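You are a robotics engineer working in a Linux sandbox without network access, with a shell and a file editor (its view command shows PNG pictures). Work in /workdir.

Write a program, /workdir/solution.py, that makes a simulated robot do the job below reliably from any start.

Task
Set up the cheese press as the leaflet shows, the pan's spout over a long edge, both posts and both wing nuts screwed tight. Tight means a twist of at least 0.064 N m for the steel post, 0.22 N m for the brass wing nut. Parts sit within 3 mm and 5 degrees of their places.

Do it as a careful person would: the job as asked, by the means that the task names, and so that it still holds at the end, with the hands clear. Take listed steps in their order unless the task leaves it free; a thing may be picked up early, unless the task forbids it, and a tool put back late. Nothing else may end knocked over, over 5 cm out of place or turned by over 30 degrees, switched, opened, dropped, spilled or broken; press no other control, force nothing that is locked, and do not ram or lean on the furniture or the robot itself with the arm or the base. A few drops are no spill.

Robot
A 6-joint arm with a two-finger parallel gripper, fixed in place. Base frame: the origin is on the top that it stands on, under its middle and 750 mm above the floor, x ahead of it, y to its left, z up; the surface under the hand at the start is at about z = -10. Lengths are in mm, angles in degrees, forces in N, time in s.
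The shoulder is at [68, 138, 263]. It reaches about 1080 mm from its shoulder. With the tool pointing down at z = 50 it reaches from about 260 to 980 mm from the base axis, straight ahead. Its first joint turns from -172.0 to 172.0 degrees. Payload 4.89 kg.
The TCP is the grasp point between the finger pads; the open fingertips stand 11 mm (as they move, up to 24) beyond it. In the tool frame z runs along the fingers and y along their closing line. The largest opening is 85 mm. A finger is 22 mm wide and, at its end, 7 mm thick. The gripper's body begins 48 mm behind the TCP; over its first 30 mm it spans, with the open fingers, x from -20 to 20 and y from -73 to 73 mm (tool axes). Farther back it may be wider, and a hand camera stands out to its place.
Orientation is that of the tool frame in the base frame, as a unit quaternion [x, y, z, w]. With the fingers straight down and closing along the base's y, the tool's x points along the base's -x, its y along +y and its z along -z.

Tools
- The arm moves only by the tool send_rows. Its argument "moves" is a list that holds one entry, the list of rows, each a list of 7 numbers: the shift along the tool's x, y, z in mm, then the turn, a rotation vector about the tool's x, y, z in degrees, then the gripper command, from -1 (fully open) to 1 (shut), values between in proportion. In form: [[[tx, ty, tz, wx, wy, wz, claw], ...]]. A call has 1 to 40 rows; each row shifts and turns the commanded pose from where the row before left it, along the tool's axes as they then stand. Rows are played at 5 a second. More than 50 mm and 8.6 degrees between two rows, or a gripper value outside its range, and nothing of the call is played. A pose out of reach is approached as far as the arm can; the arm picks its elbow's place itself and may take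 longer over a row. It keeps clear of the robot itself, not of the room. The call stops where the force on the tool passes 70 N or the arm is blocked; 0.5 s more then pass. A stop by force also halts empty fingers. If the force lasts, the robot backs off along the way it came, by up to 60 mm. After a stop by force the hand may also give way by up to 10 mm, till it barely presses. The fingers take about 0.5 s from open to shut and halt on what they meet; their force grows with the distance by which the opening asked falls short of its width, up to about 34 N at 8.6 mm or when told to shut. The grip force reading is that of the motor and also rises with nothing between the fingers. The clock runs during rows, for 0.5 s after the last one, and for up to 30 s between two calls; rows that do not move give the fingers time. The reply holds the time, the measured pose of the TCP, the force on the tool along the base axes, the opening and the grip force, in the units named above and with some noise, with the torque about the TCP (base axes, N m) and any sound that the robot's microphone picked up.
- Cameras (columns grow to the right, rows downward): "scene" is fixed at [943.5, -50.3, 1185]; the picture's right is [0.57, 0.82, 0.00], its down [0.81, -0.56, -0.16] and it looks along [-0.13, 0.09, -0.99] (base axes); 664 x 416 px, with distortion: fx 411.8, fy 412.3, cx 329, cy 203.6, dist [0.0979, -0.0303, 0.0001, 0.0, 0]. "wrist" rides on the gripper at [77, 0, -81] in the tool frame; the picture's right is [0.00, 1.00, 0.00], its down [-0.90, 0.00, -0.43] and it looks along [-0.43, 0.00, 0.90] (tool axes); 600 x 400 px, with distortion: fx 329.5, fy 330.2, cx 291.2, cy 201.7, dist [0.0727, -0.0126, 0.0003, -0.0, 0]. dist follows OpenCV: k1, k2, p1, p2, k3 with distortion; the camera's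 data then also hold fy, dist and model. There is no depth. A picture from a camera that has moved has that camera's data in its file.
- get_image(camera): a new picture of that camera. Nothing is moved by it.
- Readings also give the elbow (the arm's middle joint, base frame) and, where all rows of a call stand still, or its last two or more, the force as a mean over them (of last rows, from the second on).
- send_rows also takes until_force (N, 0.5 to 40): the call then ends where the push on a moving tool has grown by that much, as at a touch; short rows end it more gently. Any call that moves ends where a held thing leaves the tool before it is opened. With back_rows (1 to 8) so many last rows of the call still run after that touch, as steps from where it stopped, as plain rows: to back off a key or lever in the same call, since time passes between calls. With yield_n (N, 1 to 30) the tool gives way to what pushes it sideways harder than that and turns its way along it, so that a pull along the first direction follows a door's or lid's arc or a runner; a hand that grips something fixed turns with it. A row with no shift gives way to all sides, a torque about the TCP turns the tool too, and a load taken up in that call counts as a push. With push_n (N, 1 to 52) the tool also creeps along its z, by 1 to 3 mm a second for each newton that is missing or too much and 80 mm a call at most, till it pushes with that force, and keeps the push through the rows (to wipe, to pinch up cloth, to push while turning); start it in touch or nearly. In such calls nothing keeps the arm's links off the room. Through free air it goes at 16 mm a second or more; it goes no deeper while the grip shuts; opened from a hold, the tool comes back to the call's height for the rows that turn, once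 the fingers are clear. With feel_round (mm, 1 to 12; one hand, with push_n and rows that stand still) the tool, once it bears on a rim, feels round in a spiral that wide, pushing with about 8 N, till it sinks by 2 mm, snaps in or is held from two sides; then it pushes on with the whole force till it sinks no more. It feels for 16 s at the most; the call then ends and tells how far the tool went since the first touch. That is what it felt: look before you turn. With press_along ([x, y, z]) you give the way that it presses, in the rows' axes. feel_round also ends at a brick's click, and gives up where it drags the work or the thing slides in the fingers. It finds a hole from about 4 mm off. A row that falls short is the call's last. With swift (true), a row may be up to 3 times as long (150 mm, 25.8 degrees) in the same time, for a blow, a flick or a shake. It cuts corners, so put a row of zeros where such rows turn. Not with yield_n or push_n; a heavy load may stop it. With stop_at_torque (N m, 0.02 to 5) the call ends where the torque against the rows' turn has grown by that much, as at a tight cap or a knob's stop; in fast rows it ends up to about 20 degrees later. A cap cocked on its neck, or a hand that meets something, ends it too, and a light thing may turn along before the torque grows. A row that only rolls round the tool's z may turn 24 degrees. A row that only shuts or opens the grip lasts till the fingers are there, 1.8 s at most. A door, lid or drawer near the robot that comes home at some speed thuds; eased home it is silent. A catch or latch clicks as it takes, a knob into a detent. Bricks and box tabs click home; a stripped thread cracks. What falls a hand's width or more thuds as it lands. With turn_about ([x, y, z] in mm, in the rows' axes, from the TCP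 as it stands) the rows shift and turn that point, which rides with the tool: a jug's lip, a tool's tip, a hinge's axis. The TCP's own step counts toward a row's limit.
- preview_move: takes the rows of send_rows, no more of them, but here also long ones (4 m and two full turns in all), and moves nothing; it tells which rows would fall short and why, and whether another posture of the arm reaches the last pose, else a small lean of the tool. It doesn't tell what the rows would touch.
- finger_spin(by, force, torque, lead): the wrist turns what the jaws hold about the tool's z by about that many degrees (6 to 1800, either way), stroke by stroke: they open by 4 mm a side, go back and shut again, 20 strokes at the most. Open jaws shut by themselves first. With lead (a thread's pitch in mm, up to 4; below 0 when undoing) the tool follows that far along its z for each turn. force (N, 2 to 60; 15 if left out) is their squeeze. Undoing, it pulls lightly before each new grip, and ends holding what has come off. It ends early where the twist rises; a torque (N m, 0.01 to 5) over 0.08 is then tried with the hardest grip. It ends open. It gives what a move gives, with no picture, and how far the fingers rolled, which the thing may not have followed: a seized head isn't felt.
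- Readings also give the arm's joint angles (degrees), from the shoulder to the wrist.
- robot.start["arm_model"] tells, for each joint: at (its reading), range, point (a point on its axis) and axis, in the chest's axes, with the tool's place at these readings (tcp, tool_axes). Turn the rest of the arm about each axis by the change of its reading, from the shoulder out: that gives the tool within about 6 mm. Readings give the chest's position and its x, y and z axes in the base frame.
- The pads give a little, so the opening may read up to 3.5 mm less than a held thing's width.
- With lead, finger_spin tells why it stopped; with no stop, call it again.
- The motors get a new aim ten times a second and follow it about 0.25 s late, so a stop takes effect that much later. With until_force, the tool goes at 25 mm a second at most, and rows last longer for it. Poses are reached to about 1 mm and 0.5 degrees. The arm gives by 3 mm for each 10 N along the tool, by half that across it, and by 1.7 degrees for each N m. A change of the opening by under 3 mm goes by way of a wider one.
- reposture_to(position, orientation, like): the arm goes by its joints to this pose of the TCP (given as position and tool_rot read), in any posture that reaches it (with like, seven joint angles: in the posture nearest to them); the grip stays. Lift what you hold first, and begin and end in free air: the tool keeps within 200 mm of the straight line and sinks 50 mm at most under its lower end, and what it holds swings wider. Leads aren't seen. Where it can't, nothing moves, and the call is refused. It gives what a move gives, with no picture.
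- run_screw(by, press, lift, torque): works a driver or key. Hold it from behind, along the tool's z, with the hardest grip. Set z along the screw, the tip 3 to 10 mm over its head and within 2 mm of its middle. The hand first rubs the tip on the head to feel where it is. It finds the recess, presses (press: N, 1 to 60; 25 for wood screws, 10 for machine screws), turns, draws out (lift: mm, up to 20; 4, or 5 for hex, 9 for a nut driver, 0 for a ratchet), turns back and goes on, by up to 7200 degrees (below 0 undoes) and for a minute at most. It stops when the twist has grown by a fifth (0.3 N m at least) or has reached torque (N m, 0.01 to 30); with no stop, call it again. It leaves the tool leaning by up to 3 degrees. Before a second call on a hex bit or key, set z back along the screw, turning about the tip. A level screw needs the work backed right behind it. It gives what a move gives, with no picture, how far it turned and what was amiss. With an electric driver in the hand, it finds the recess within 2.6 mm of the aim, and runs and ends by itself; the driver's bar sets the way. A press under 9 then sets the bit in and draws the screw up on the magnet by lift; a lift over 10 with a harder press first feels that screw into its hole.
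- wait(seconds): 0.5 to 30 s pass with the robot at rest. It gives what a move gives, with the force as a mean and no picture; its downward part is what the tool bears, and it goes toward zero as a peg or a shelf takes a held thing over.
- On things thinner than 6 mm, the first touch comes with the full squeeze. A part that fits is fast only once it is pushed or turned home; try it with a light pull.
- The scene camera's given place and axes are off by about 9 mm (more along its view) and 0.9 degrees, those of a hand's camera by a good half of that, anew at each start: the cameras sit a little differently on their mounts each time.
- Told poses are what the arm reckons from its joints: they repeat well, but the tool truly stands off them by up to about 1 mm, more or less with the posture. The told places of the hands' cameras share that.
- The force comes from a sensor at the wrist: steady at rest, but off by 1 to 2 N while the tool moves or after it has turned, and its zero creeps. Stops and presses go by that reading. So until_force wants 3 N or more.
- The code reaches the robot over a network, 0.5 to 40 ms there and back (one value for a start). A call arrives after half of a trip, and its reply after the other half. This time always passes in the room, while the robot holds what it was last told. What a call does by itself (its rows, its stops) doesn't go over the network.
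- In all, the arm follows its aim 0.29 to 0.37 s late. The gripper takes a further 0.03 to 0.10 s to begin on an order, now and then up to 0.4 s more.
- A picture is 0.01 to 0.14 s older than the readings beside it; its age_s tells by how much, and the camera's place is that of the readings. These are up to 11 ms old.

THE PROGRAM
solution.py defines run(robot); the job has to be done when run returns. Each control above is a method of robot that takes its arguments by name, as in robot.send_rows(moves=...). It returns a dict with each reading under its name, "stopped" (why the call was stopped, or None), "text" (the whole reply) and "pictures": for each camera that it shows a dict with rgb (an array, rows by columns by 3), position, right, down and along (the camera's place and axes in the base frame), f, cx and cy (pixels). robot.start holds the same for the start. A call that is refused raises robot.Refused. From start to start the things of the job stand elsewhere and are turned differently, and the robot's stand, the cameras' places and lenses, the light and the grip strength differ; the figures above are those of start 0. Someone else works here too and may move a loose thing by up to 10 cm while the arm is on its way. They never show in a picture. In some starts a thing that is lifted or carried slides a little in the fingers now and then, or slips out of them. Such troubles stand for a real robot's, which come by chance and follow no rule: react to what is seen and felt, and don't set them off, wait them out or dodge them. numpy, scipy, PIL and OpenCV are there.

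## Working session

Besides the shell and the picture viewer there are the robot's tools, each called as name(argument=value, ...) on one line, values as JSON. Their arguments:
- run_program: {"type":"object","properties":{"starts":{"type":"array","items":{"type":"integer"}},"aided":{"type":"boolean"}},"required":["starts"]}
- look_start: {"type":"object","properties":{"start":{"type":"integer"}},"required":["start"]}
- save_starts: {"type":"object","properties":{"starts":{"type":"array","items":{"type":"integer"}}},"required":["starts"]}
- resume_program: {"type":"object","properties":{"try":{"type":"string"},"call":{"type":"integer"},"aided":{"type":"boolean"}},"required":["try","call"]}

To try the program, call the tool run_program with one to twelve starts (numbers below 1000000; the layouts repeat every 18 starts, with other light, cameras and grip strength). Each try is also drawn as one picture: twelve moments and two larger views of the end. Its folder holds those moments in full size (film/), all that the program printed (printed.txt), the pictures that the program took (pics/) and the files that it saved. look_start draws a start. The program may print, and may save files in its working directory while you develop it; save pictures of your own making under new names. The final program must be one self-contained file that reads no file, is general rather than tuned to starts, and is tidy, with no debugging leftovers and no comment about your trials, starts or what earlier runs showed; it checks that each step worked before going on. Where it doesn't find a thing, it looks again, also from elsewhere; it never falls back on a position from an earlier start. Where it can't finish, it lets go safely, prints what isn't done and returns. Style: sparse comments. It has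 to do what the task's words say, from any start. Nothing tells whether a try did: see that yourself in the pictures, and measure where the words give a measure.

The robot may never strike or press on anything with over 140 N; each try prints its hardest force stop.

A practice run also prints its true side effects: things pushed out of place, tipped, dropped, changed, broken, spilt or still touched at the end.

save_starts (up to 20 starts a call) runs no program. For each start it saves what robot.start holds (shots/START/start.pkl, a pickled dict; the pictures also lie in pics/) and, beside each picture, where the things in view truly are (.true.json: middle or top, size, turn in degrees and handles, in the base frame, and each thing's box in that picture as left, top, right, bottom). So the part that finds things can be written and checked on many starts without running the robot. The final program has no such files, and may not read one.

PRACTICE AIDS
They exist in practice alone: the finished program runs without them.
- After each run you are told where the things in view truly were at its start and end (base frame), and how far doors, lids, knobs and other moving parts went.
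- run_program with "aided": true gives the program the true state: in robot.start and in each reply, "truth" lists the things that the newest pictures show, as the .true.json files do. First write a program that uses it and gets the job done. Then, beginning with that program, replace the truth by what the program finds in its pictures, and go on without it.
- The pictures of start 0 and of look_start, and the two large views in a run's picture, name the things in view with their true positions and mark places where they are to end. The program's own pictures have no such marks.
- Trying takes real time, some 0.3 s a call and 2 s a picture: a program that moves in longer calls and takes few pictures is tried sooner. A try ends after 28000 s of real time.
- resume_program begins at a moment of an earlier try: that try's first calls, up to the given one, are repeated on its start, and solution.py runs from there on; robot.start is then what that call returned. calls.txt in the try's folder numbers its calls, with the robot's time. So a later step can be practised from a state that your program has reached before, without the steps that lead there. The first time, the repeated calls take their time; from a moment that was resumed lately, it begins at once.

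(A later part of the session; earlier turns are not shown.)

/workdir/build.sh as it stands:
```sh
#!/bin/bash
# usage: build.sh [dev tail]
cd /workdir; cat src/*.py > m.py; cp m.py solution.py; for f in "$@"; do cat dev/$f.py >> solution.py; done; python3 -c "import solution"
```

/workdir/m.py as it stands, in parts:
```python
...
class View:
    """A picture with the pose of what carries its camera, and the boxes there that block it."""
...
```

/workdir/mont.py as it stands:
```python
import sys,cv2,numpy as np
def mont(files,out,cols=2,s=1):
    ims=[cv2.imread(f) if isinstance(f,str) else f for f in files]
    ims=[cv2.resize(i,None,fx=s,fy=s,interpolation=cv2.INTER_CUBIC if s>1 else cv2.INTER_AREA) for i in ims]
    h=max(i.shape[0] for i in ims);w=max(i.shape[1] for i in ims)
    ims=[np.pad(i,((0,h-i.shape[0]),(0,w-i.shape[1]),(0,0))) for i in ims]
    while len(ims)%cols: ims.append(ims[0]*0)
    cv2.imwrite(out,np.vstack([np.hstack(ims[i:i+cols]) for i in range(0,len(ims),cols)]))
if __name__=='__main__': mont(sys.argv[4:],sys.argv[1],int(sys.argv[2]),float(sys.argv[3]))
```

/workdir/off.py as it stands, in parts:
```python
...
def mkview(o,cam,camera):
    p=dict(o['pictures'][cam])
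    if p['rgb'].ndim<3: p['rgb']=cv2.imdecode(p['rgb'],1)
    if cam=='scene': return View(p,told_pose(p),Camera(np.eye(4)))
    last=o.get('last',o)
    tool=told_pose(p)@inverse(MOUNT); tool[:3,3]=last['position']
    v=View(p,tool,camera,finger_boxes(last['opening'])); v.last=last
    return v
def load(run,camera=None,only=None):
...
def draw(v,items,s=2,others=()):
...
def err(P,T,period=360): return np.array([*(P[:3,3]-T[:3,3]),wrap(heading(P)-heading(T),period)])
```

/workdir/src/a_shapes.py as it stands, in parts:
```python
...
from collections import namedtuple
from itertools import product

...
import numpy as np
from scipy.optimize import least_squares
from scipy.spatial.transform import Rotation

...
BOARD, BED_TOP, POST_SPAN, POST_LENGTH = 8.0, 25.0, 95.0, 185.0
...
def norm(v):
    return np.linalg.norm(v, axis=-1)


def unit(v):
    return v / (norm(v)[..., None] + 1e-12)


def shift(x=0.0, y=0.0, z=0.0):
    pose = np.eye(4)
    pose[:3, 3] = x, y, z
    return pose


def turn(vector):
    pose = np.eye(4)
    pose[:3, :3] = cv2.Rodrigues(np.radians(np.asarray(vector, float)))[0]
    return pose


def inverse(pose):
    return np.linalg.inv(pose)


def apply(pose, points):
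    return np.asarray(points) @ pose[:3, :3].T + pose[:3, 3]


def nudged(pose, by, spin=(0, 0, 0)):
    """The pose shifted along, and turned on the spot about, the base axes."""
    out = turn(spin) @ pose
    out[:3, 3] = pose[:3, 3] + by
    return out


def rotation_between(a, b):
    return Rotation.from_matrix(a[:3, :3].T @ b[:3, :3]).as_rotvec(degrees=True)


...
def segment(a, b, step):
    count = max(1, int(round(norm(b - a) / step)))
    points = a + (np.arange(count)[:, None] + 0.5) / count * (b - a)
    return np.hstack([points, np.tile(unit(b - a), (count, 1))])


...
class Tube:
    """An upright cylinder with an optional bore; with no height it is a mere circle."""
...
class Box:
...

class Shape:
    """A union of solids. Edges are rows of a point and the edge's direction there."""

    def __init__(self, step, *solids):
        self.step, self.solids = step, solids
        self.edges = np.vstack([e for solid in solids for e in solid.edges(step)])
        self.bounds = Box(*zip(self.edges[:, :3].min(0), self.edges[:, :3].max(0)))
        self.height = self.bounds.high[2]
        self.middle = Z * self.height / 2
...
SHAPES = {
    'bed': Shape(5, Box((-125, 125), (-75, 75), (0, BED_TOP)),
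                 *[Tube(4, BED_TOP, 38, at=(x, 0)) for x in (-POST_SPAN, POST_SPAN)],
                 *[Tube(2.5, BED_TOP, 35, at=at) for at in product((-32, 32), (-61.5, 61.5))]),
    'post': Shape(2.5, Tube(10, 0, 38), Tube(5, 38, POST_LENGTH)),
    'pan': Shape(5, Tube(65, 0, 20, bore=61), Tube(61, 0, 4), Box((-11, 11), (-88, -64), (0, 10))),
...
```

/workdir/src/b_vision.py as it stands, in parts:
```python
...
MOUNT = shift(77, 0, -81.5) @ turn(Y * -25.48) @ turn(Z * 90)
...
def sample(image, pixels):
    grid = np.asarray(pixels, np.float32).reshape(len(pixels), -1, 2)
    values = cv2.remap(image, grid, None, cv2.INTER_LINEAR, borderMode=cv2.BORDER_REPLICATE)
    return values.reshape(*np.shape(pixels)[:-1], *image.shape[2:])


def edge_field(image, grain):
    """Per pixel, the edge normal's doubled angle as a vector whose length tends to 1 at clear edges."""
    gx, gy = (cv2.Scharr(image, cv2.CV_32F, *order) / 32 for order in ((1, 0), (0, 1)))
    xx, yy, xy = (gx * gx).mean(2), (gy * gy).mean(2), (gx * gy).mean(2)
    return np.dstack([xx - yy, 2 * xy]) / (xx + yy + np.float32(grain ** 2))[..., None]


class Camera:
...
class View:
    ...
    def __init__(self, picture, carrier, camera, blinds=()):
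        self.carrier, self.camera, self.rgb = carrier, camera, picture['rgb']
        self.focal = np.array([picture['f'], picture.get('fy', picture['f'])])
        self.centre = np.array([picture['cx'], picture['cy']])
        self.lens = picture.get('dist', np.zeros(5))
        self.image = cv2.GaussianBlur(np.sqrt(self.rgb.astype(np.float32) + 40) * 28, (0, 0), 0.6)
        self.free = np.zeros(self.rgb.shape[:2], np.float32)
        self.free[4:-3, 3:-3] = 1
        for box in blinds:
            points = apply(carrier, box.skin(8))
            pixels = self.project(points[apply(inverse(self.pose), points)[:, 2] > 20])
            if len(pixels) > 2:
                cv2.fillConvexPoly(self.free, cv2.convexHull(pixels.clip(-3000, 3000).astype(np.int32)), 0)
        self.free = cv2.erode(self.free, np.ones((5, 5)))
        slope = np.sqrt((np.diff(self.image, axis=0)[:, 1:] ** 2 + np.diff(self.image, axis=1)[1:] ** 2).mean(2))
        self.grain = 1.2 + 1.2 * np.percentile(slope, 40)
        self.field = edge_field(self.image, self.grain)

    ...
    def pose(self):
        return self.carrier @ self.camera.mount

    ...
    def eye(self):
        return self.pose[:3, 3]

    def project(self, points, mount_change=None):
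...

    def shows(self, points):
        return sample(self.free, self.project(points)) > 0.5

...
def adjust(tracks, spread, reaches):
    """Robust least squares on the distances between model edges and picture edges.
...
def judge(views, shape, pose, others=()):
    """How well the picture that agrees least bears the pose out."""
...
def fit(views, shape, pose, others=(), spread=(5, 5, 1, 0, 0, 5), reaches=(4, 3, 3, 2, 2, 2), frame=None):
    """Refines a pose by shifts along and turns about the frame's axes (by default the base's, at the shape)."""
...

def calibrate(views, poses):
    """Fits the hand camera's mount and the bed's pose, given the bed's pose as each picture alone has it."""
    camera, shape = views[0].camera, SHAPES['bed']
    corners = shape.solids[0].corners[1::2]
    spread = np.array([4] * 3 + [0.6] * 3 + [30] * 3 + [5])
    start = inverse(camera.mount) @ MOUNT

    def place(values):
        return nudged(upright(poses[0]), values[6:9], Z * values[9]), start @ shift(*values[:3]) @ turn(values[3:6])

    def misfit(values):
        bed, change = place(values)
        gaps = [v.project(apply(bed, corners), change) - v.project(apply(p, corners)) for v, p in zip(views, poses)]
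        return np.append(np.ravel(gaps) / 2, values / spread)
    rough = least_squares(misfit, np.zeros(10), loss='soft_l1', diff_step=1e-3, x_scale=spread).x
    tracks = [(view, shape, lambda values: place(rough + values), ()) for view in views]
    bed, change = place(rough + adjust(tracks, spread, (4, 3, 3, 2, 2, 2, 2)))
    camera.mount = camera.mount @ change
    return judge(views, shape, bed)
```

```bash
cd /workdir && python3 - <<'E'
s=open('src/b_vision.py').read()
i=s.index('def calibrate')
s=s[:i]+'''def calibrate_on_texture(views):
    """Sets the hand camera's mount so that the rays to a spot seen in two pictures meet."""
    spots, pairs = [view.spots() for view in views], []
    for (one, (rays, marks)), (two, (other_rays, other_marks)) in combinations(zip(views, spots), 2):
        same = [a for a, b in cv2.BFMatcher().knnMatch(marks, other_marks, k=2) if a.distance < 0.7 * b.distance]
        pairs.append((one, two, rays[[m.queryIdx for m in same]], other_rays[[m.trainIdx for m in same]]))

    def mount(values):
        return MOUNT @ shift(*values[:3]) @ turn(values[3:])

    def misses(values):
        out = [values / [20, 20, 20, 3, 3, 3]]
        for one, two, rays, other_rays in pairs:
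            a, b = one.carrier @ mount(values), two.carrier @ mount(values)
            base, p, q = unit(b[:3, 3] - a[:3, 3]), rays @ a[:3, :3].T, other_rays @ b[:3, :3].T
            out.append(one.focal[0] * np.cross(p, q) @ base / np.hypot(norm(np.cross(base, p)), norm(np.cross(base, q))))
        return np.concatenate(out)
    values = np.zeros(6)
    for scale in (8, 3, 1, 0.5):
        values = least_squares(misses, values, loss='cauchy', f_scale=scale).x
    views[0].camera.mount = mount(values)


def calibrate_on_bed(views, bed):
    """Refines the mount, all but its roll, together with the bed's pose."""
    def place(values):
        return nudged(bed, values[5:8], Z * values[8]), shift(*values[:3]) @ turn([*values[3:5], 0])
    tracks = [(view, SHAPES['bed'], place, ()) for view in views]
    bed, change = place(adjust(tracks, [1, 1, 2, 0.03, 0.03, 9, 9, 9, 3], (4, 3, 3, 2, 2, 2, 2)))
    views[0].camera.mount = views[0].camera.mount @ change
    return judge(views, SHAPES['bed'], bed)
'''
s=s.replace('''    def shows(self, points):''','''    def spots(self):
        """Distinct spots of texture: their rays in the camera's frame, and their descriptors."""
        grey = cv2.cvtColor(self.rgb, cv2.COLOR_RGB2GRAY)
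        keys, marks = cv2.SIFT_create(1500, contrastThreshold=0.01).detectAndCompute(grey, self.free.astype(np.uint8))
        pixels = (np.array([key.pt for key in keys]) - 0.25 - self.centre) / self.focal
        flat = cv2.undistortPoints(pixels[:, None], np.eye(3), np.asarray(self.lens, float))[:, 0]
        return unit(np.column_stack([flat, np.ones(len(flat))])), marks

    def shows(self, points):''')
open('src/b_vision.py','w').write(s)
s=open('src/a_shapes.py').read()
s=s.replace("import product","import combinations, product").replace("(-75, 75), (0, BED_TOP)),","(-75, 75), (0, BED_TOP - 1)),").replace("Tube(2.5, BED_TOP, 35,","Tube(2.5, BED_TOP, 33,")
open('src/a_shapes.py','w').write(s)
E
./build.sh; cat > t.py <<'E'
from off import *
for s in (1,2,6,12):
    cam=Camera(MOUNT)
    W=[v for v in load(f'runs/010_start{s}',cam) if v.cam=='wrist']
    B=[P for k,P in W[0].truth if k=='bed'][0]
    for name,sel in (('high',[-8,-7,-6,-5]),('low',[-4,-3,-2,-1]),('six',[-8,-7,-5,-4,-3,-2]),('all',range(-8,0)),('every',range(len(W)))):
        V=[W[i] for i in sel];t=time.time()
        calibrate_on_texture(V)
        r=fit(V,SHAPES['bed'],B,spread=(5,5,5,0,0,2))
        d0=inverse(MOUNT)@cam.mount
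        r2=calibrate_on_bed(V[-8:],r.pose)
        d=inverse(MOUNT)@cam.mount
        print(s,name,round(time.time()-t,1),'%.2f'%r.score,err(r.pose,B,180),d0[:3,3],'| %.2f'%r2.score,err(r2.pose,B,180),d[:3,3],rotation_between(np.eye(4),d),apply(inverse(cam.mount),[0,0,30]))
    np.save(f'cal{s}.npy',cam.mount)
    if s==6: mont([draw(v,[('bed',r2.pose)],1.5) for v in V[-4:]],'v/a.png',2,1)
E
python3 t.py
```

```text
1 high 0.9 0.13 [-0.27 -0.79 -0.63  0.06] [-7.96 -6.91 50.91] | 0.13 [-0.34 -1.46 -2.17  0.12] [-8.24 -6.94 51.67] [-0.32  0.99 -1.03] [ 6.31 28.15 82.4 ]
1 low 0.9 0.08 [-0.07 -0.26 -0.36 -0.02] [ 6.29 -6.72 61.96] | 0.10 [-0.29 -0.36 -0.68 -0.05] [ 6.24 -7.07 61.79] [-0.23 -2.52  2.25] [-1.94 28.49 72.28]
1 six 2.1 0.17 [-0.06  0.08 -0.44  0.09] [-10.1   -0.89   9.7 ] | 0.19 [-0.24  0.01 -1.52 -0.03] [-10.47  -1.37   9.34] [0.06 0.9  1.01] [  8.91  22.87 124.57]
1 all 3.5 0.39 [ 0.3   0.61 -1.64 -0.25] [-1.82  1.05  1.78] | 0.53 [ 0.25  0.64 -0.51 -0.22] [-1.84  1.01  0.22] [ 0.15 -0.23 -0.06] [  2.36  20.88 133.49]
1 every 5.7 0.40 [ 0.33  0.63 -1.54 -0.04] [-2.08  1.07  1.56] | 0.53 [ 0.25  0.63 -0.51 -0.05] [-2.05  1.01  0.24] [ 0.15 -0.17 -0.23] [  2.37  20.89 133.48]
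2 high 1.0 0.39 [-0.81  0.03  0.84 -1.12] [ 4.01 -0.01  0.5 ] | 0.55 [-0.97  0.33  2.02 -1.62] [ 2.93  0.86 -0.37] [-0.7  -1.35  1.7 ] [  0.84  19.08 134.42]
2 low 1.0 0.15 [-0.75 -0.36  1.15 -0.31] [-10.26   0.73  -6.47] | 0.24 [-0.81  0.66  1.95 -0.35] [-8.7   0.47 -3.  ] [-0.87  0.74  1.34] [  7.41  18.81 137.18]
2 six 2.0 0.42 [-0.65  0.24 -1.8  -0.03] [-1.29  2.6   4.75] | 0.51 [-0.7   0.19 -1.02 -0.01] [-1.82  2.47  3.16] [-0.28 -0.42  0.21] [  2.84  18.44 130.69]
2 all 3.0 0.41 [-0.7   0.25 -1.88 -0.38] [-1.54  2.52  4.22] | 0.51 [-0.76  0.18 -1.01 -0.38] [-1.83  2.28  3.08] [-0.32 -0.46  0.58] [  3.08  18.51 130.78]
2 every 4.8 0.46 [-0.74  0.12 -0.92 -0.05] [-2.37  2.27  3.06] | 0.52 [-0.79  0.14 -0.98 -0.06] [-2.33  2.01  3.  ] [-0.37 -0.33  0.28] [  3.17  18.67 130.89]
6 high 0.8 0.35 [-0.19 -1.96 -3.78 -0.76] [ 3.52 -9.27  9.71] | 0.46 [-1.24 -0.07 -1.41 -0.95] [ 3.58 -8.35  2.55] [-0.08 -1.23  1.02] [ -0.23  29.74 131.32]
6 low 1.2 0.06 [-0.34  0.38  0.06 -0.33] [-48.71   4.08  29.4 ] | 0.07 [-0.31  0.81 -0.11 -0.45] [-48.49   4.27  29.23] [ -0.21  14.72 -27.84] [  7.93  30.92 112.08]
6 six 1.8 0.45 [-1.2  -0.02  0.63  0.4 ] [ 0.72 -4.58  0.47] | 0.51 [-1.16  0.11  0.44  0.42] [ 0.42 -4.56  0.98] [ 0.51 -0.62 -0.24] [  0.91  27.29 132.56]
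6 all 3.2 0.37 [-1.21 -0.16 -0.89 -0.01] [ 0.51 -4.76  2.79] | 0.43 [-1.24  0.    0.1  -0.05] [ 0.55 -4.76  1.33] [ 0.47 -0.68  0.22] [  1.12  27.38 132.22]
6 every 5.2 0.40 [-1.2  -0.1  -1.27  0.5 ] [ 0.37 -4.37  3.29] | 0.45 [-1.23 -0.05 -0.22  0.48] [ 0.43 -4.46  1.77] [ 0.53 -0.6  -0.29] [  0.83  27.24 131.76]
12 high 0.7 0.07 [ 0.09  0.23 -0.01 -0.02] [ -5.38 -14.03 176.25] | 0.08 [ 0.13  0.41  0.08 -0.06] [ -5.22 -13.94 176.2 ] [1.94 1.58 1.24] [  7.15  33.9  -43.42]
12 low 0.8 0.13 [ 0.07 -0.03  0.22  0.34] [3.47 2.1  8.84] | 0.14 [-0.01 -0.06 -0.03  0.55] [3.43 1.75 9.22] [ 1.44  0.84 -5.88] [ -7.43  22.36 123.95]
12 six 2.0 0.44 [-0.77 -0.26  0.32 -1.37] [ 7.82 -4.59  4.27] | 0.43 [-0.74 -0.22  0.27 -1.41] [ 7.81 -4.45  4.38] [-0.43 -1.    1.23] [ -5.    25.17 129.7 ]
12 all 4.0 0.36 [-0.48 -0.56 -1.65  0.01] [ 4.39 -2.43  6.96] | 0.48 [-0.58 -0.56 -0.73 -0.01] [ 4.5  -2.73  5.65] [-0.03 -0.28 -0.1 ] [ -3.92  24.2  128.16]
12 every 5.0 0.33 [-0.49 -0.51 -1.88  0.26] [ 4.47 -2.36  7.3 ] | 0.50 [-0.58 -0.57 -0.67  0.26] [ 4.54 -2.65  5.62] [-0.01 -0.25 -0.37] [ -4.13  24.15 128.18]
```

View /workdir/v/a.png

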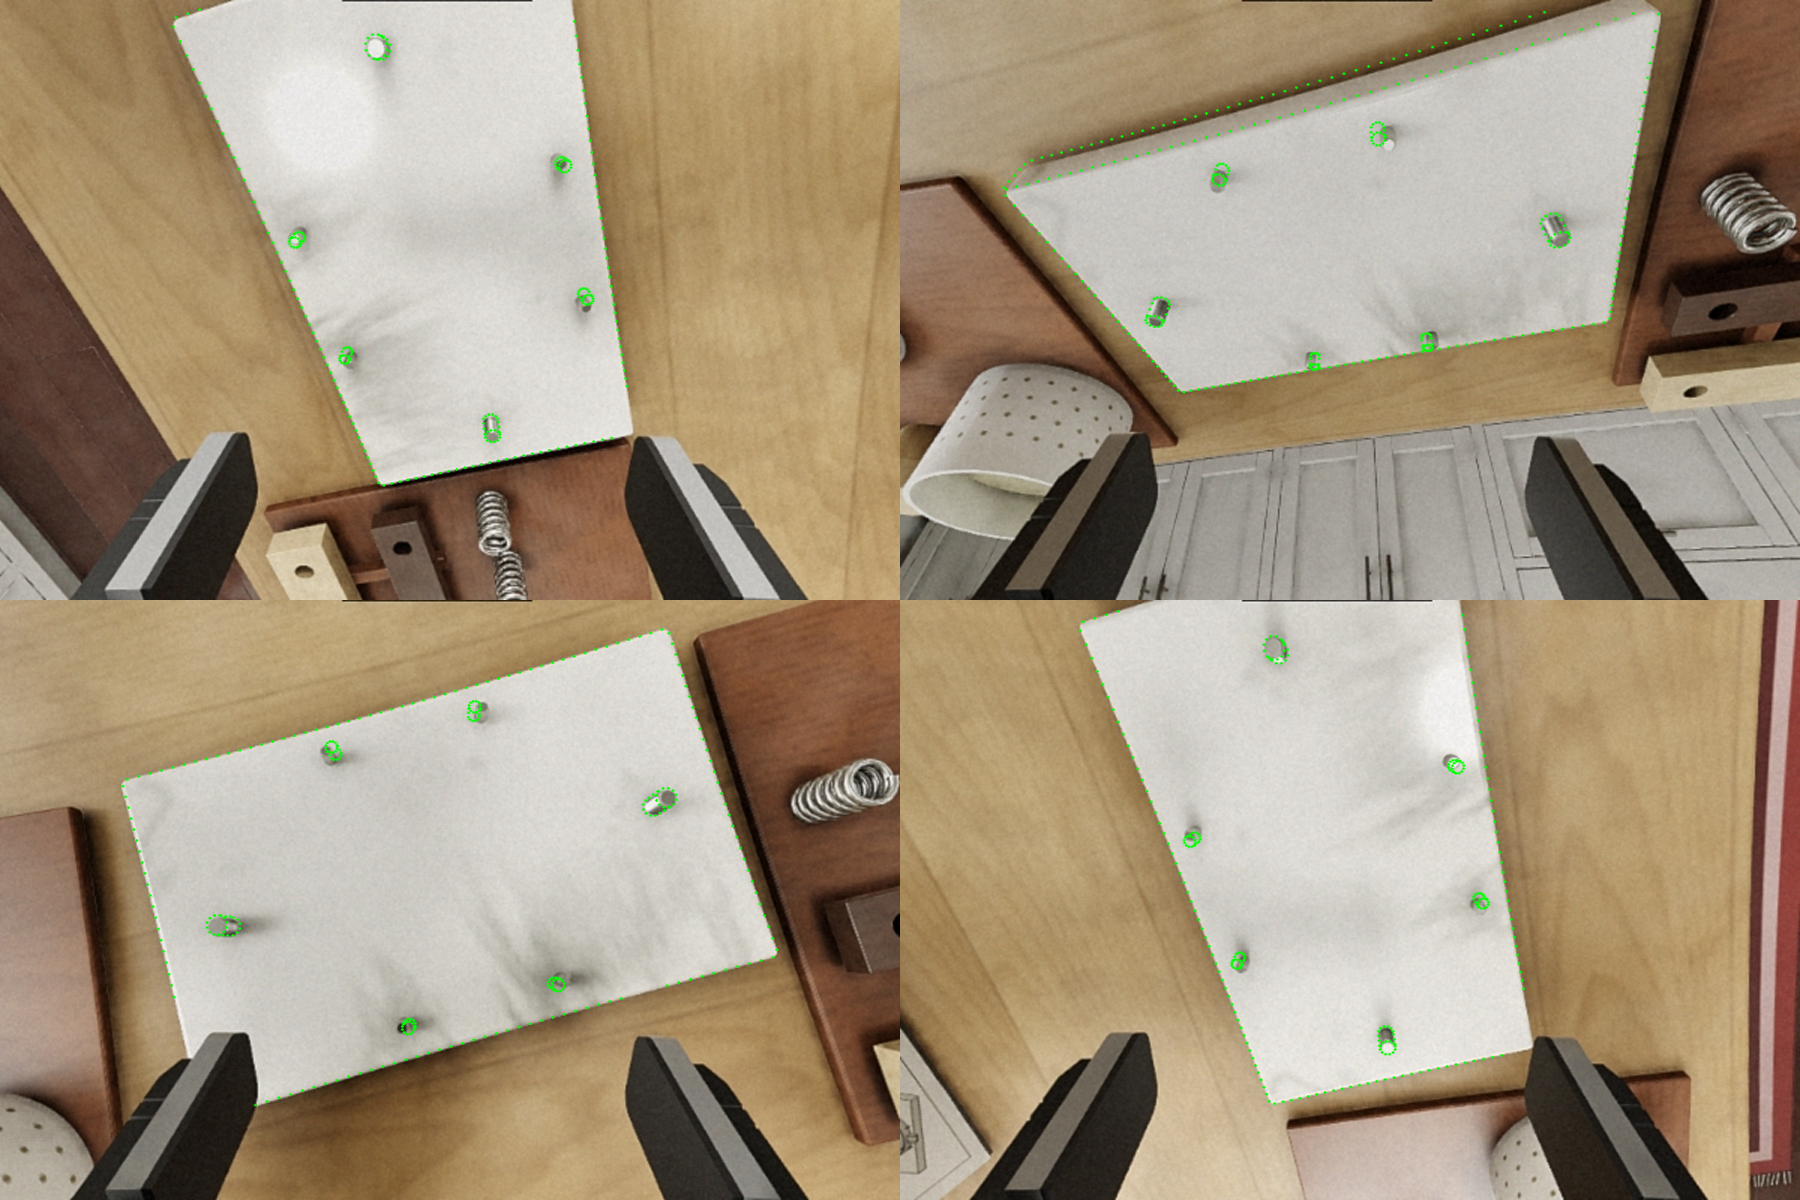

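```bash
cd /workdir && cat > t.py <<'E'
from off import *
ims=[]
def pads(half,w=11,t=7,tip=11,L=38):
    return Shape(1,*[Box((-w,w),(s*half,s*(half+t)),(tip-L,tip)) for s in (-1,1)])
for s in (1,2,6,12):
    cam=Camera(np.load(f'cal{s}.npy'))
    W=[v for v in load(f'runs/010_start{s}',cam) if v.cam=='wrist']
    v=W[0]; v.rgb=(np.sqrt(np.mean([w.rgb for w in W],0)/255)*255).astype(np.uint8); v.free[:]=1
    im=draw(v,[(pads(42.6),v.carrier)],3)
    ims.append(im[740:])
mont(ims,'v/a.png',1,1)
E
python3 t.py
```

```text
(no output)
```

View /workdir/v/a.png

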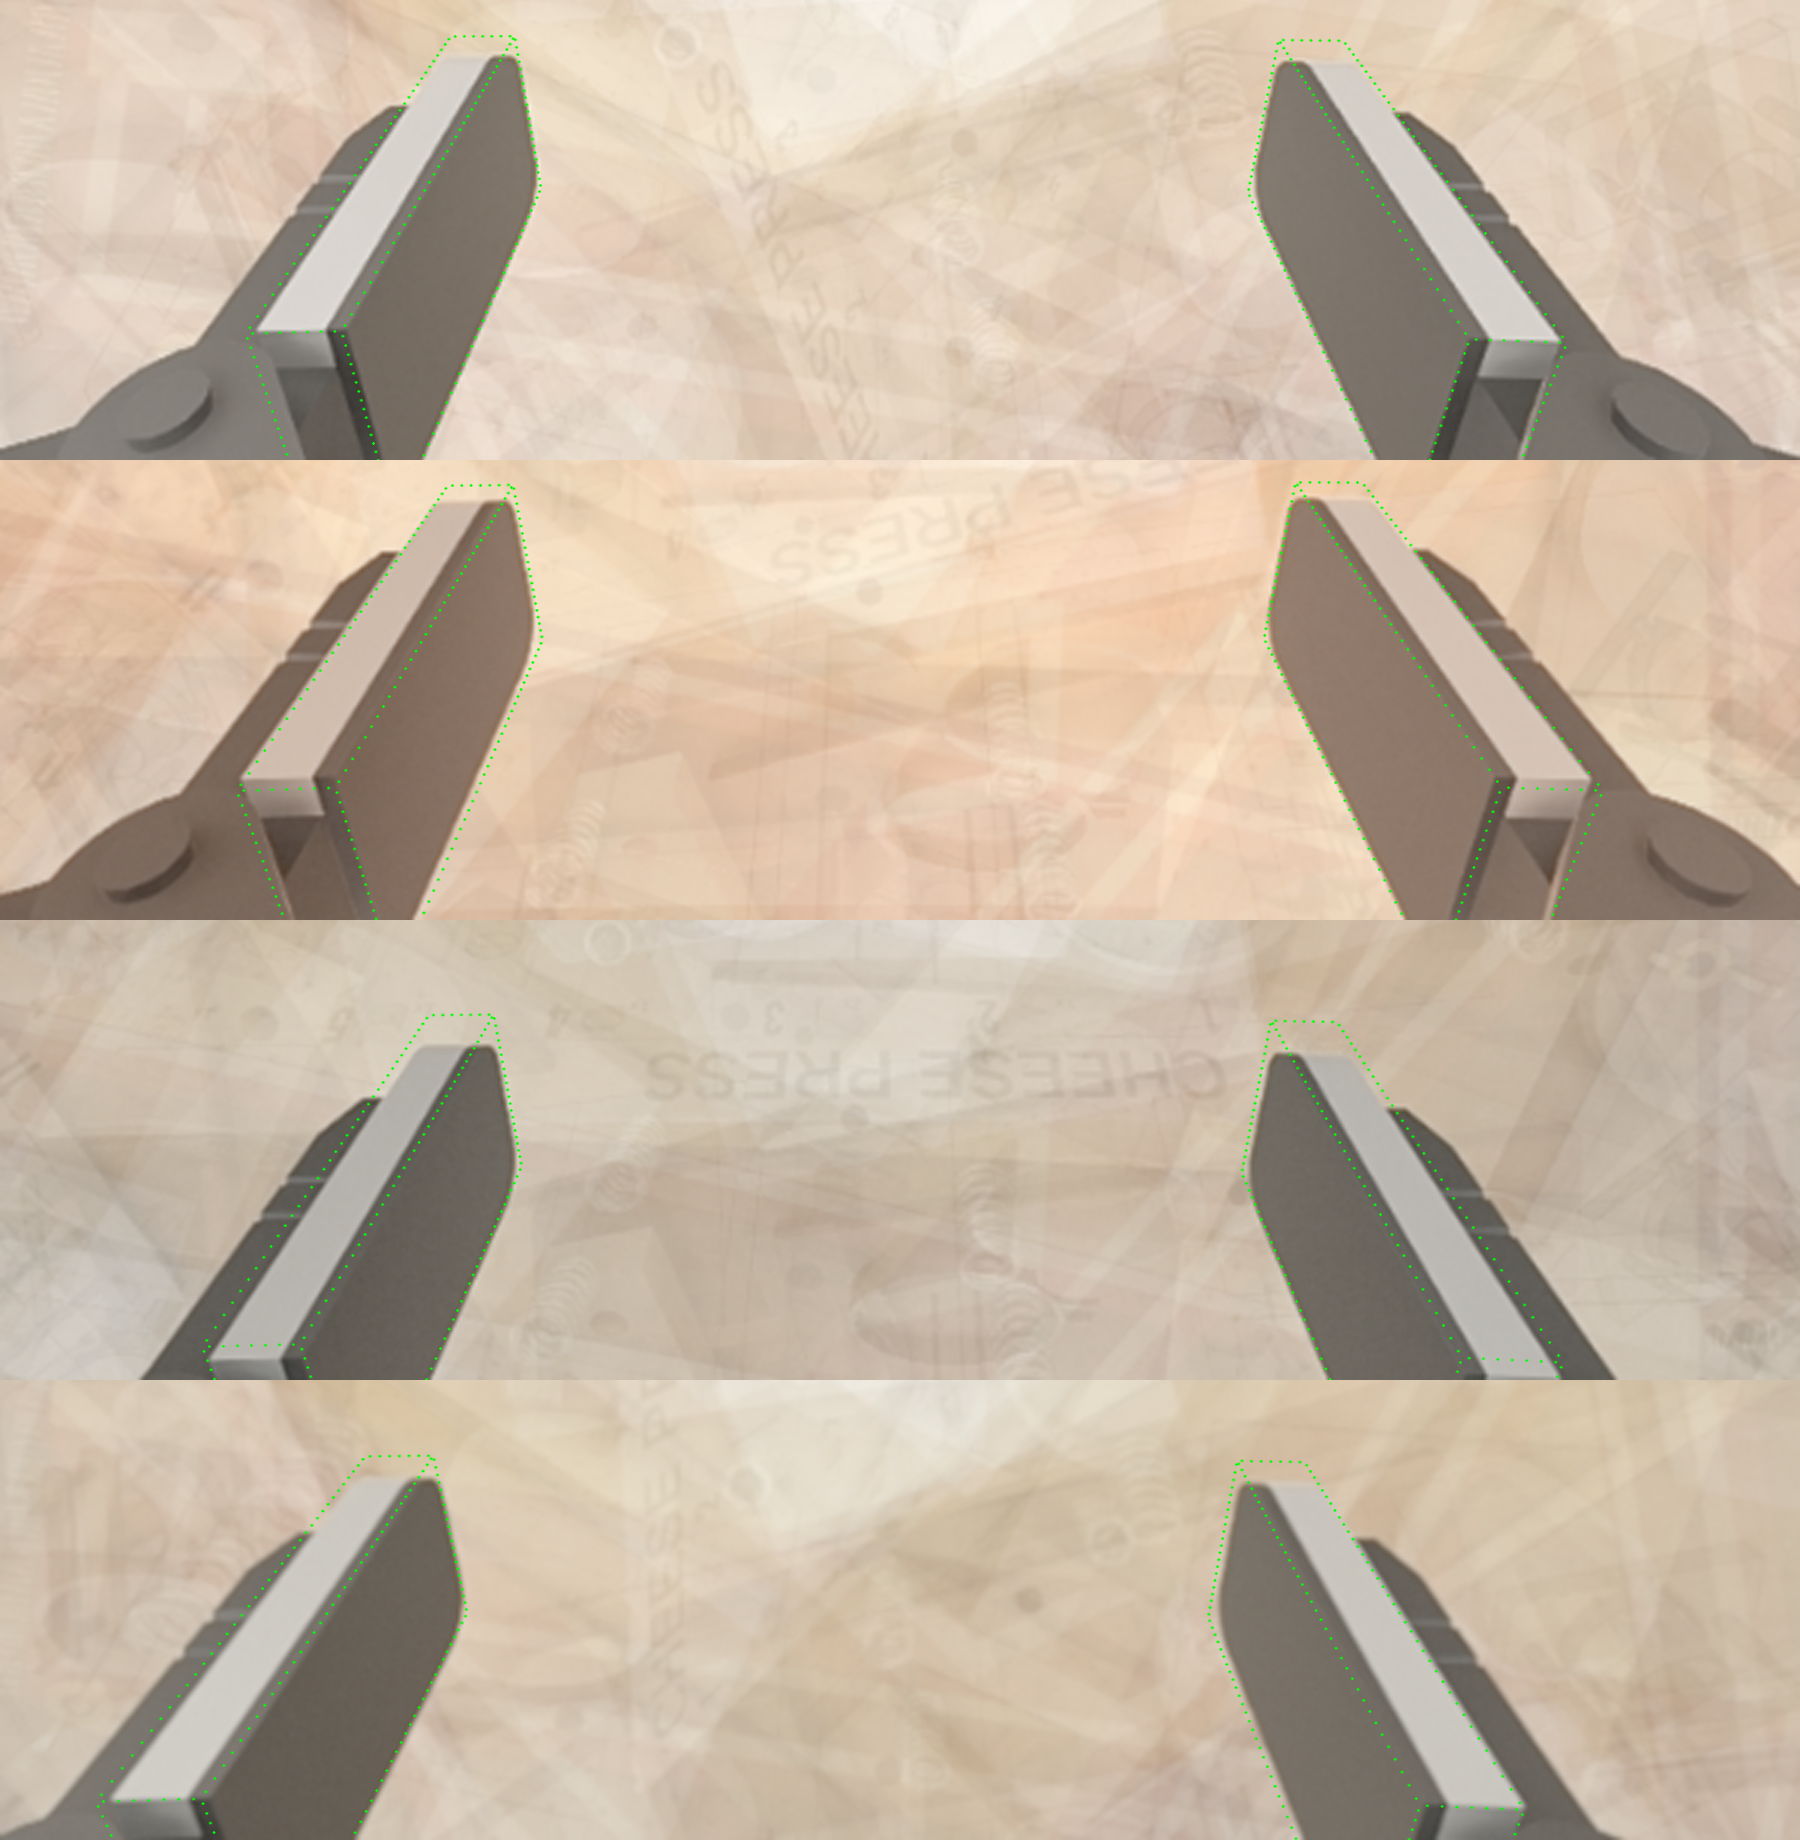

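```bash
cd /workdir && cat > t.py <<'E'
from off import *
import copy
class Wire:
    def __init__(s,a,b): s.a,s.b=np.array(a,float),np.array(b,float)
    def edges(s,step): return [segment(s.a,s.b,step)]
    def limbs(s,e,st): return []
    def crossed(s,a,r): return np.zeros(len(a))
h=42.6
E=[((11,h+1.3,-25),(11,h+1.3,6),[0,1,0]),((11,h+6.6,-25),(11,h+6.6,0),[0,1,0]),((-11,h,-20),(-11,h,6),[0,1,0]),((-7,h,10.7),(7,h,10.7),[0,0,1]),
   ((11,h+2,-26.8),(11,h+6,-26.8),[0,0,1]),((10.2,h+1,9.5),(10.2,h+5.5,9.5),[0,0,1])]
tracks=[];spread=[1]*6+[2,2,2,2];cams=[];FV=[];Bs=[];WW=[]
box=Shape(5,SHAPES['bed'].solids[0]);
for n,s in enumerate((1,2,6,12)):
    cam=Camera(np.load(f'cal{s}.npy'));cams.append(cam)
    W=[v for v in load(f'runs/010_start{s}',cam) if v.cam=='wrist'];WW.append(W)
    B=[P for k,P in W[0].truth if k=='bed'][0];Bs.append(B)
    p=dict(W[0].o['pictures']['wrist'],rgb=np.mean([w.rgb for w in W],0)); fv=View(p,np.eye(4),cam);FV.append(fv)
    o=len(spread);spread+=[4]*3+[.6]*3+[9]*3+[3]
    ch=lambda x,o=o: shift(*x[o:o+3])@turn(x[o+3:o+6])
    bp=lambda x,o=o,B=B: nudged(B,x[o+6:o+9],Z*x[o+9])
    for v in W:
        tracks.append((v,box,lambda x,bp=bp,ch=ch:(bp(x),ch(x)),()))
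    for v in W[-4:]:
        for sx,sy in product((-1,1),(-1,1)):
            tracks.append((v,Shape(3,Tube(2.5,25,33,at=(sx*33,sy*61))),lambda x,bp=bp,ch=ch,sx=sx,sy=sy:(bp(x)@shift(sx*x[6],sy*x[7],x[8]),ch(x)),()))
    for i,(a,b,d) in enumerate(E):
        for sd in (-1,1):
            m=np.array([1,sd,1])
            tracks.append((fv,Shape(.5,Wire(a*m,b*m)),lambda x,i=i,d=d*m,ch=ch:(shift(*(d*x[i])),ch(x)),()))
x=adjust(tracks,spread,(5,4,4,3,3,2,2,2))
print(x[:10])
ims=[]
for n,s in enumerate((1,2,6,12)):
    o=10+10*n; cams[n].mount=cams[n].mount@shift(*x[o:o+3])@turn(x[o+3:o+6]); d=inverse(MOUNT)@cams[n].mount
    B=nudged(Bs[n],x[o+6:o+9],Z*x[o+9]);np.save(f'cal{s}.npy',cams[n].mount)
    print(x[o+6:o+10],d[:3,3],rotation_between(np.eye(4),d),np.array([judge([v],SHAPES['bed'],B).score for v in WW[n]]))
    sh=Shape(1,*[Wire((np.array(a)+np.array(d)*x[i])*[1,sd,1],(np.array(b)+np.array(d)*x[i])*[1,sd,1]) for i,(a,b,d) in enumerate(E) for sd in (-1,1)])
    ims.append(draw(type('V',(),dict(rgb=FV[n].rgb.astype(np.uint8),visible=FV[n].visible,project=FV[n].project)),[(sh,np.eye(4))],3)[740:])
mont(ims,'v/a.png',1,.8)
E
time python3 t.py
```

```text
[ 0.29  0.16  0.16 -0.3  -0.05 -1.22  1.44 -1.05  0.1   0.  ]
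[ 0.31  0.63 -0.34 -0.  ] [-2.27  0.77 -0.02] [ 0.09 -0.14 -0.26] [0.64 0.63 0.63 0.53 0.61 0.53 0.61 0.57 0.59 0.56 0.61 0.58]
[-0.75  0.13 -0.77  0.03] [-2.07  2.68  2.81] [-0.27 -0.36  0.19] [0.5  0.66 0.   0.62 0.54 0.6  0.61 0.57 0.56 0.51 0.56]
[-1.37  0.04 -0.38  0.62] [-0.   -5.85  1.87] [ 0.31 -0.51 -0.42] [0.4  0.61 0.69 0.6  0.51 0.61 0.59 0.55 0.5  0.57 0.55]
[-0.56 -0.64 -0.59  0.24] [ 3.98 -2.79  5.6 ] [-0.04 -0.18 -0.34] [0.63 0.61 0.52 0.52 0.59 0.54 0.58 0.61 0.59 0.49 0.56 0.53]
real	0m11.385s
user	0m11.049s
sys	0m0.540s
```

View /workdir/v/a.png

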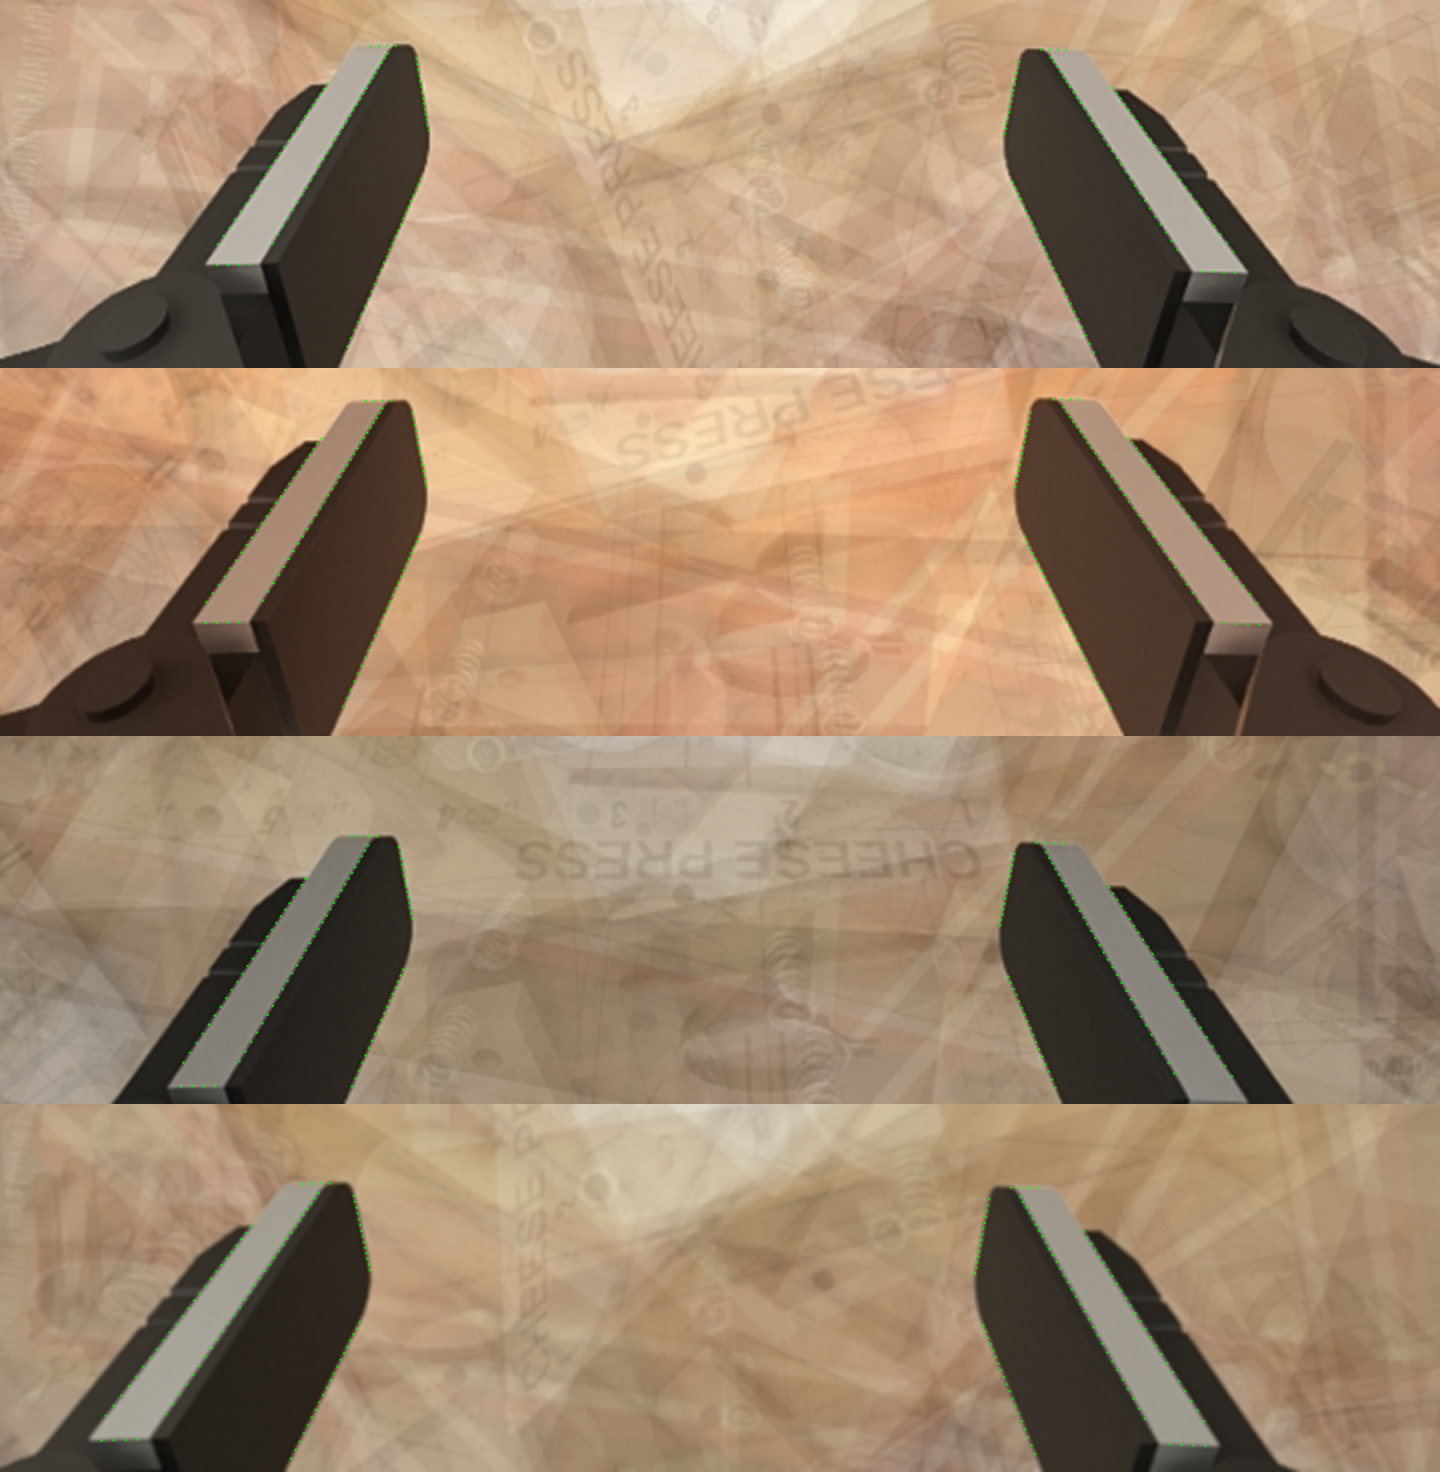

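```bash
cd /workdir && python3 - <<'E'
s=open('src/b_vision.py').read()
i=s.index('def calibrate')
s=s[:i]+'''def finger_view(views):
    """The mean of pictures taken with the hand wide open, in which little but the fingers stays sharp."""
    return View({**views[0].picture, 'rgb': np.mean([view.rgb for view in views], 0)}, np.eye(4), views[0].camera)


def calibrate_roughly(views):
    """Shifts the hand camera's mount to where the fingers look as they do."""
    view = finger_view(views)
    view.camera.mount = MOUNT
    ticks = np.arange(-13, 13.1, 0.6)
    offsets = np.array(list(product(ticks, ticks, ticks[::3])))
    edges = FINGERS.edges[::4]
    pixels = view.project(edges[:, :3] + offsets[:, None])
    ax, ay = np.moveaxis(unit(view.project(edges[:, :3] + edges[:, 3:] + offsets[:, None]) - pixels), -1, 0)
    field = sample(cv2.GaussianBlur(edge_field(view.image, 8), (0, 0), 1.5) * view.free[..., None], pixels)
    agreement = (field[..., 0] * (ay * ay - ax * ax) - field[..., 1] * 2 * ax * ay).mean(1)
    view.camera.mount = shift(*-offsets[agreement.argmax()]) @ MOUNT
    calibrate(views)


def calibrate(views, bed=None):
    """Refines the mount on the fingers, and on the bed if its pose is roughly known; gives the bed's pose."""
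    def change(values):
        return shift(*values[:3]) @ turn(values[3:6])

    def place(values):
        return nudged(bed, values[6:9], Z * values[9]), change(values)
    tracks = [(finger_view(views), FINGERS, lambda values: (np.eye(4), change(values)), ())]
    tracks += [(view, SHAPES['bed'], place, ()) for view in views if bed is not None]
    best = adjust(tracks, [3] * 3 + [0.5] * 3 + [9] * 3 + [3], (5, 4, 4, 3, 3, 2, 2, 2))
    views[0].camera.mount = views[0].camera.mount @ change(best)
    return None if bed is None else place(best)[0]
'''
i=s.index('    def spots');j=s.index('    def shows')
s=s[:i]+s[j:]
s=s.replace("self.carrier, self.camera, self.rgb = carrier, camera, picture['rgb']","self.picture, self.carrier, self.camera, self.rgb = picture, carrier, camera, picture['rgb']")
open('src/b_vision.py','w').write(s)
s=open('src/a_shapes.py').read()
s=s.replace("import combinations, product","import product").replace("from scipy.optimize import least_squares\n","").replace("BED_TOP - 1)","BED_TOP - 1.5)").replace("(-32, 32), (-61.5, 61.5)","(-34.5, 34.5), (-60, 60)")
s=s.replace('''class Shape:''','''class Wire:
    def __init__(self, start, end):
        self.start, self.end = np.array(start, float), np.array(end, float)

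    def edges(self, step):
        return [segment(self.start, self.end, step)]

    def limbs(self, eye, step):
        return []

    def crossed(self, start, ray):
        return np.zeros(len(start))


class Shape:''')
s=s.replace('''CARD =''','''FINGERS = Shape(0.5, *[Wire(*np.array(ends) * [1, side, 1]) for side in (-1, 1) for ends in (
    [(11, 44.2, -25), (11, 44.2, 6)], [(11, 49.35, -25), (11, 49.35, 0)], [(-11, 42.75, -20), (-11, 42.75, 6)],
    [(-7, 42.6, 10.4), (7, 42.6, 10.4)], [(11, 44.6, -26.85), (11, 48.6, -26.85)], [(10.2, 43.6, 8.3), (10.2, 48, 8.3)])])
CARD =''',1)
open('src/a_shapes.py','w').write(s)
E
./build.sh; cat > t.py <<'E'
from off import *
def show(m): d=inverse(MOUNT)@m; return np.r_[d[:3,3],rotation_between(np.eye(4),d)]
for s in range(18):
    cam=Camera(MOUNT); v=mkview(pickle.load(open(f'shots/{s}/start.pkl','rb')),'wrist',cam)
    t=time.time();calibrate_roughly([v])
    print(s,round(time.time()-t,1),show(cam.mount),round(judge([finger_view([v])],FINGERS,np.eye(4)).score,2))
    if s==0: np.save('cal0.npy',cam.mount)
    if s in (1,2,6,12):
        print('   ref',show(np.load(f'cal{s}.npy')))
        W=[v for v in load(f'runs/010_start{s}',cam) if v.cam=='wrist']
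        B=[P for k,P in W[0].truth if k=='bed'][0]
        for sel in ([-8,-6,-5],[-4,-2,-1],[-6,-4,-3,-1]):
            V=[W[i] for i in sel];calibrate_roughly(V); r=fit(V,SHAPES['bed'],B,spread=(5,5,5,0,0,2));P=calibrate(V,r.pose)
            print('      ',show(cam.mount),err(P,B,180),round(r.score,2),round(judge(V,SHAPES['bed'],P).score,2))
E
python3 t.py
```

```text
0 1.1 [-2.72  2.45 -3.31  0.25  0.17 -0.18] 0.92
1 0.8 [-2.39  0.66 -0.03  0.01 -0.09 -0.29] 0.95
   ref [-2.27  0.77 -0.02  0.09 -0.14 -0.26]
       [-2.28  0.78 -0.04  0.09 -0.14 -0.26] [0.23 0.71 0.07 0.01] 0.64 0.71
       [-2.39  0.75 -0.01  0.07 -0.1  -0.3 ] [0.29 0.61 0.24 0.04] 0.72 0.73
       [-2.38  0.75 -0.02  0.07 -0.1  -0.3 ] [0.24 0.59 0.32 0.05] 0.7 0.7
2 1.5 [-2.22  2.66  2.62 -0.35 -0.22  0.3 ] 0.89
   ref [-2.07  2.68  2.81 -0.27 -0.36  0.19]
       [-1.93  2.65  2.77 -0.3  -0.39  0.28] [-0.87  0.11 -0.53 -0.08] 0.73 0.74
       [-1.78  2.78  2.75 -0.21 -0.44  0.32] [-0.69  0.2  -0.23 -0.14] 0.66 0.69
       [-1.95  2.66  2.77 -0.3  -0.39  0.26] [-0.79  0.2  -0.14 -0.08] 0.63 0.63
3 1.1 [-1.4  -4.43  5.09 -0.13  0.15 -0.38] 0.92
4 1.1 [ 2.49  5.72  4.89 -0.08 -0.02 -0.56] 0.94
5 1.3 [ 0.42 -0.02  0.94  0.03  0.06 -0.27] 0.91
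6 1.2 [-0.24 -5.91  1.98  0.31 -0.43 -0.47] 0.87
   ref [-0.   -5.85  1.87  0.31 -0.51 -0.42]
       [ 0.04 -5.93  1.94  0.28 -0.5  -0.37] [-1.4  -0.08 -0.22  0.56] 0.71 0.76
       [-0.09 -5.96  1.98  0.26 -0.47 -0.43] [-1.33  0.17  0.13  0.68] 0.7 0.7
       [-0.04 -5.96  1.96  0.26 -0.49 -0.42] [-1.25  0.19 -0.05  0.61] 0.57 0.57
7 1.1 [ 1.92  1.12 -3.49  0.37  0.09 -0.05] 0.9
8 1.1 [  1.79  -1.56 -13.08  -0.04  -0.01  -0.54] 0.94
9 1.2 [ 1.1   0.7   0.15 -0.67 -0.42  0.34] 0.87
10 1.1 [ 1.13  2.95 -7.   -0.34  1.02 -0.13] 0.94
11 1.4 [-4.22  4.15 -1.21  0.31  0.39 -0.46] 0.93
12 1.1 [ 3.72 -2.89  5.56 -0.13 -0.09 -0.44] 0.91
   ref [ 3.98 -2.79  5.6  -0.04 -0.18 -0.34]
       [ 3.84 -2.81  5.6  -0.07 -0.14 -0.37] [-0.69 -0.56 -0.54  0.27] 0.71 0.73
       [ 3.72 -2.78  5.6  -0.03 -0.07 -0.4 ] [-0.53 -0.51 -0.17  0.35] 0.68 0.71
       [ 3.82 -2.81  5.58 -0.07 -0.11 -0.38] [-0.65 -0.55 -0.01  0.29] 0.61 0.6
13 0.8 [-2.96 -3.2  -1.03  0.34 -0.03  0.19] 0.87
14 1.1 [ 3.32 -3.6  -9.73  0.06 -0.16 -0.28] 0.96
15 0.9 [  5.44   2.24 -13.03  -0.07  -0.11   0.06] 0.97
16 1.2 [ 2.94  1.24 -0.18 -0.23  0.09  0.54] 0.91
17 1.0 [ -4.47  -0.24 -10.23  -0.26   0.02   0.66] 0.95
```

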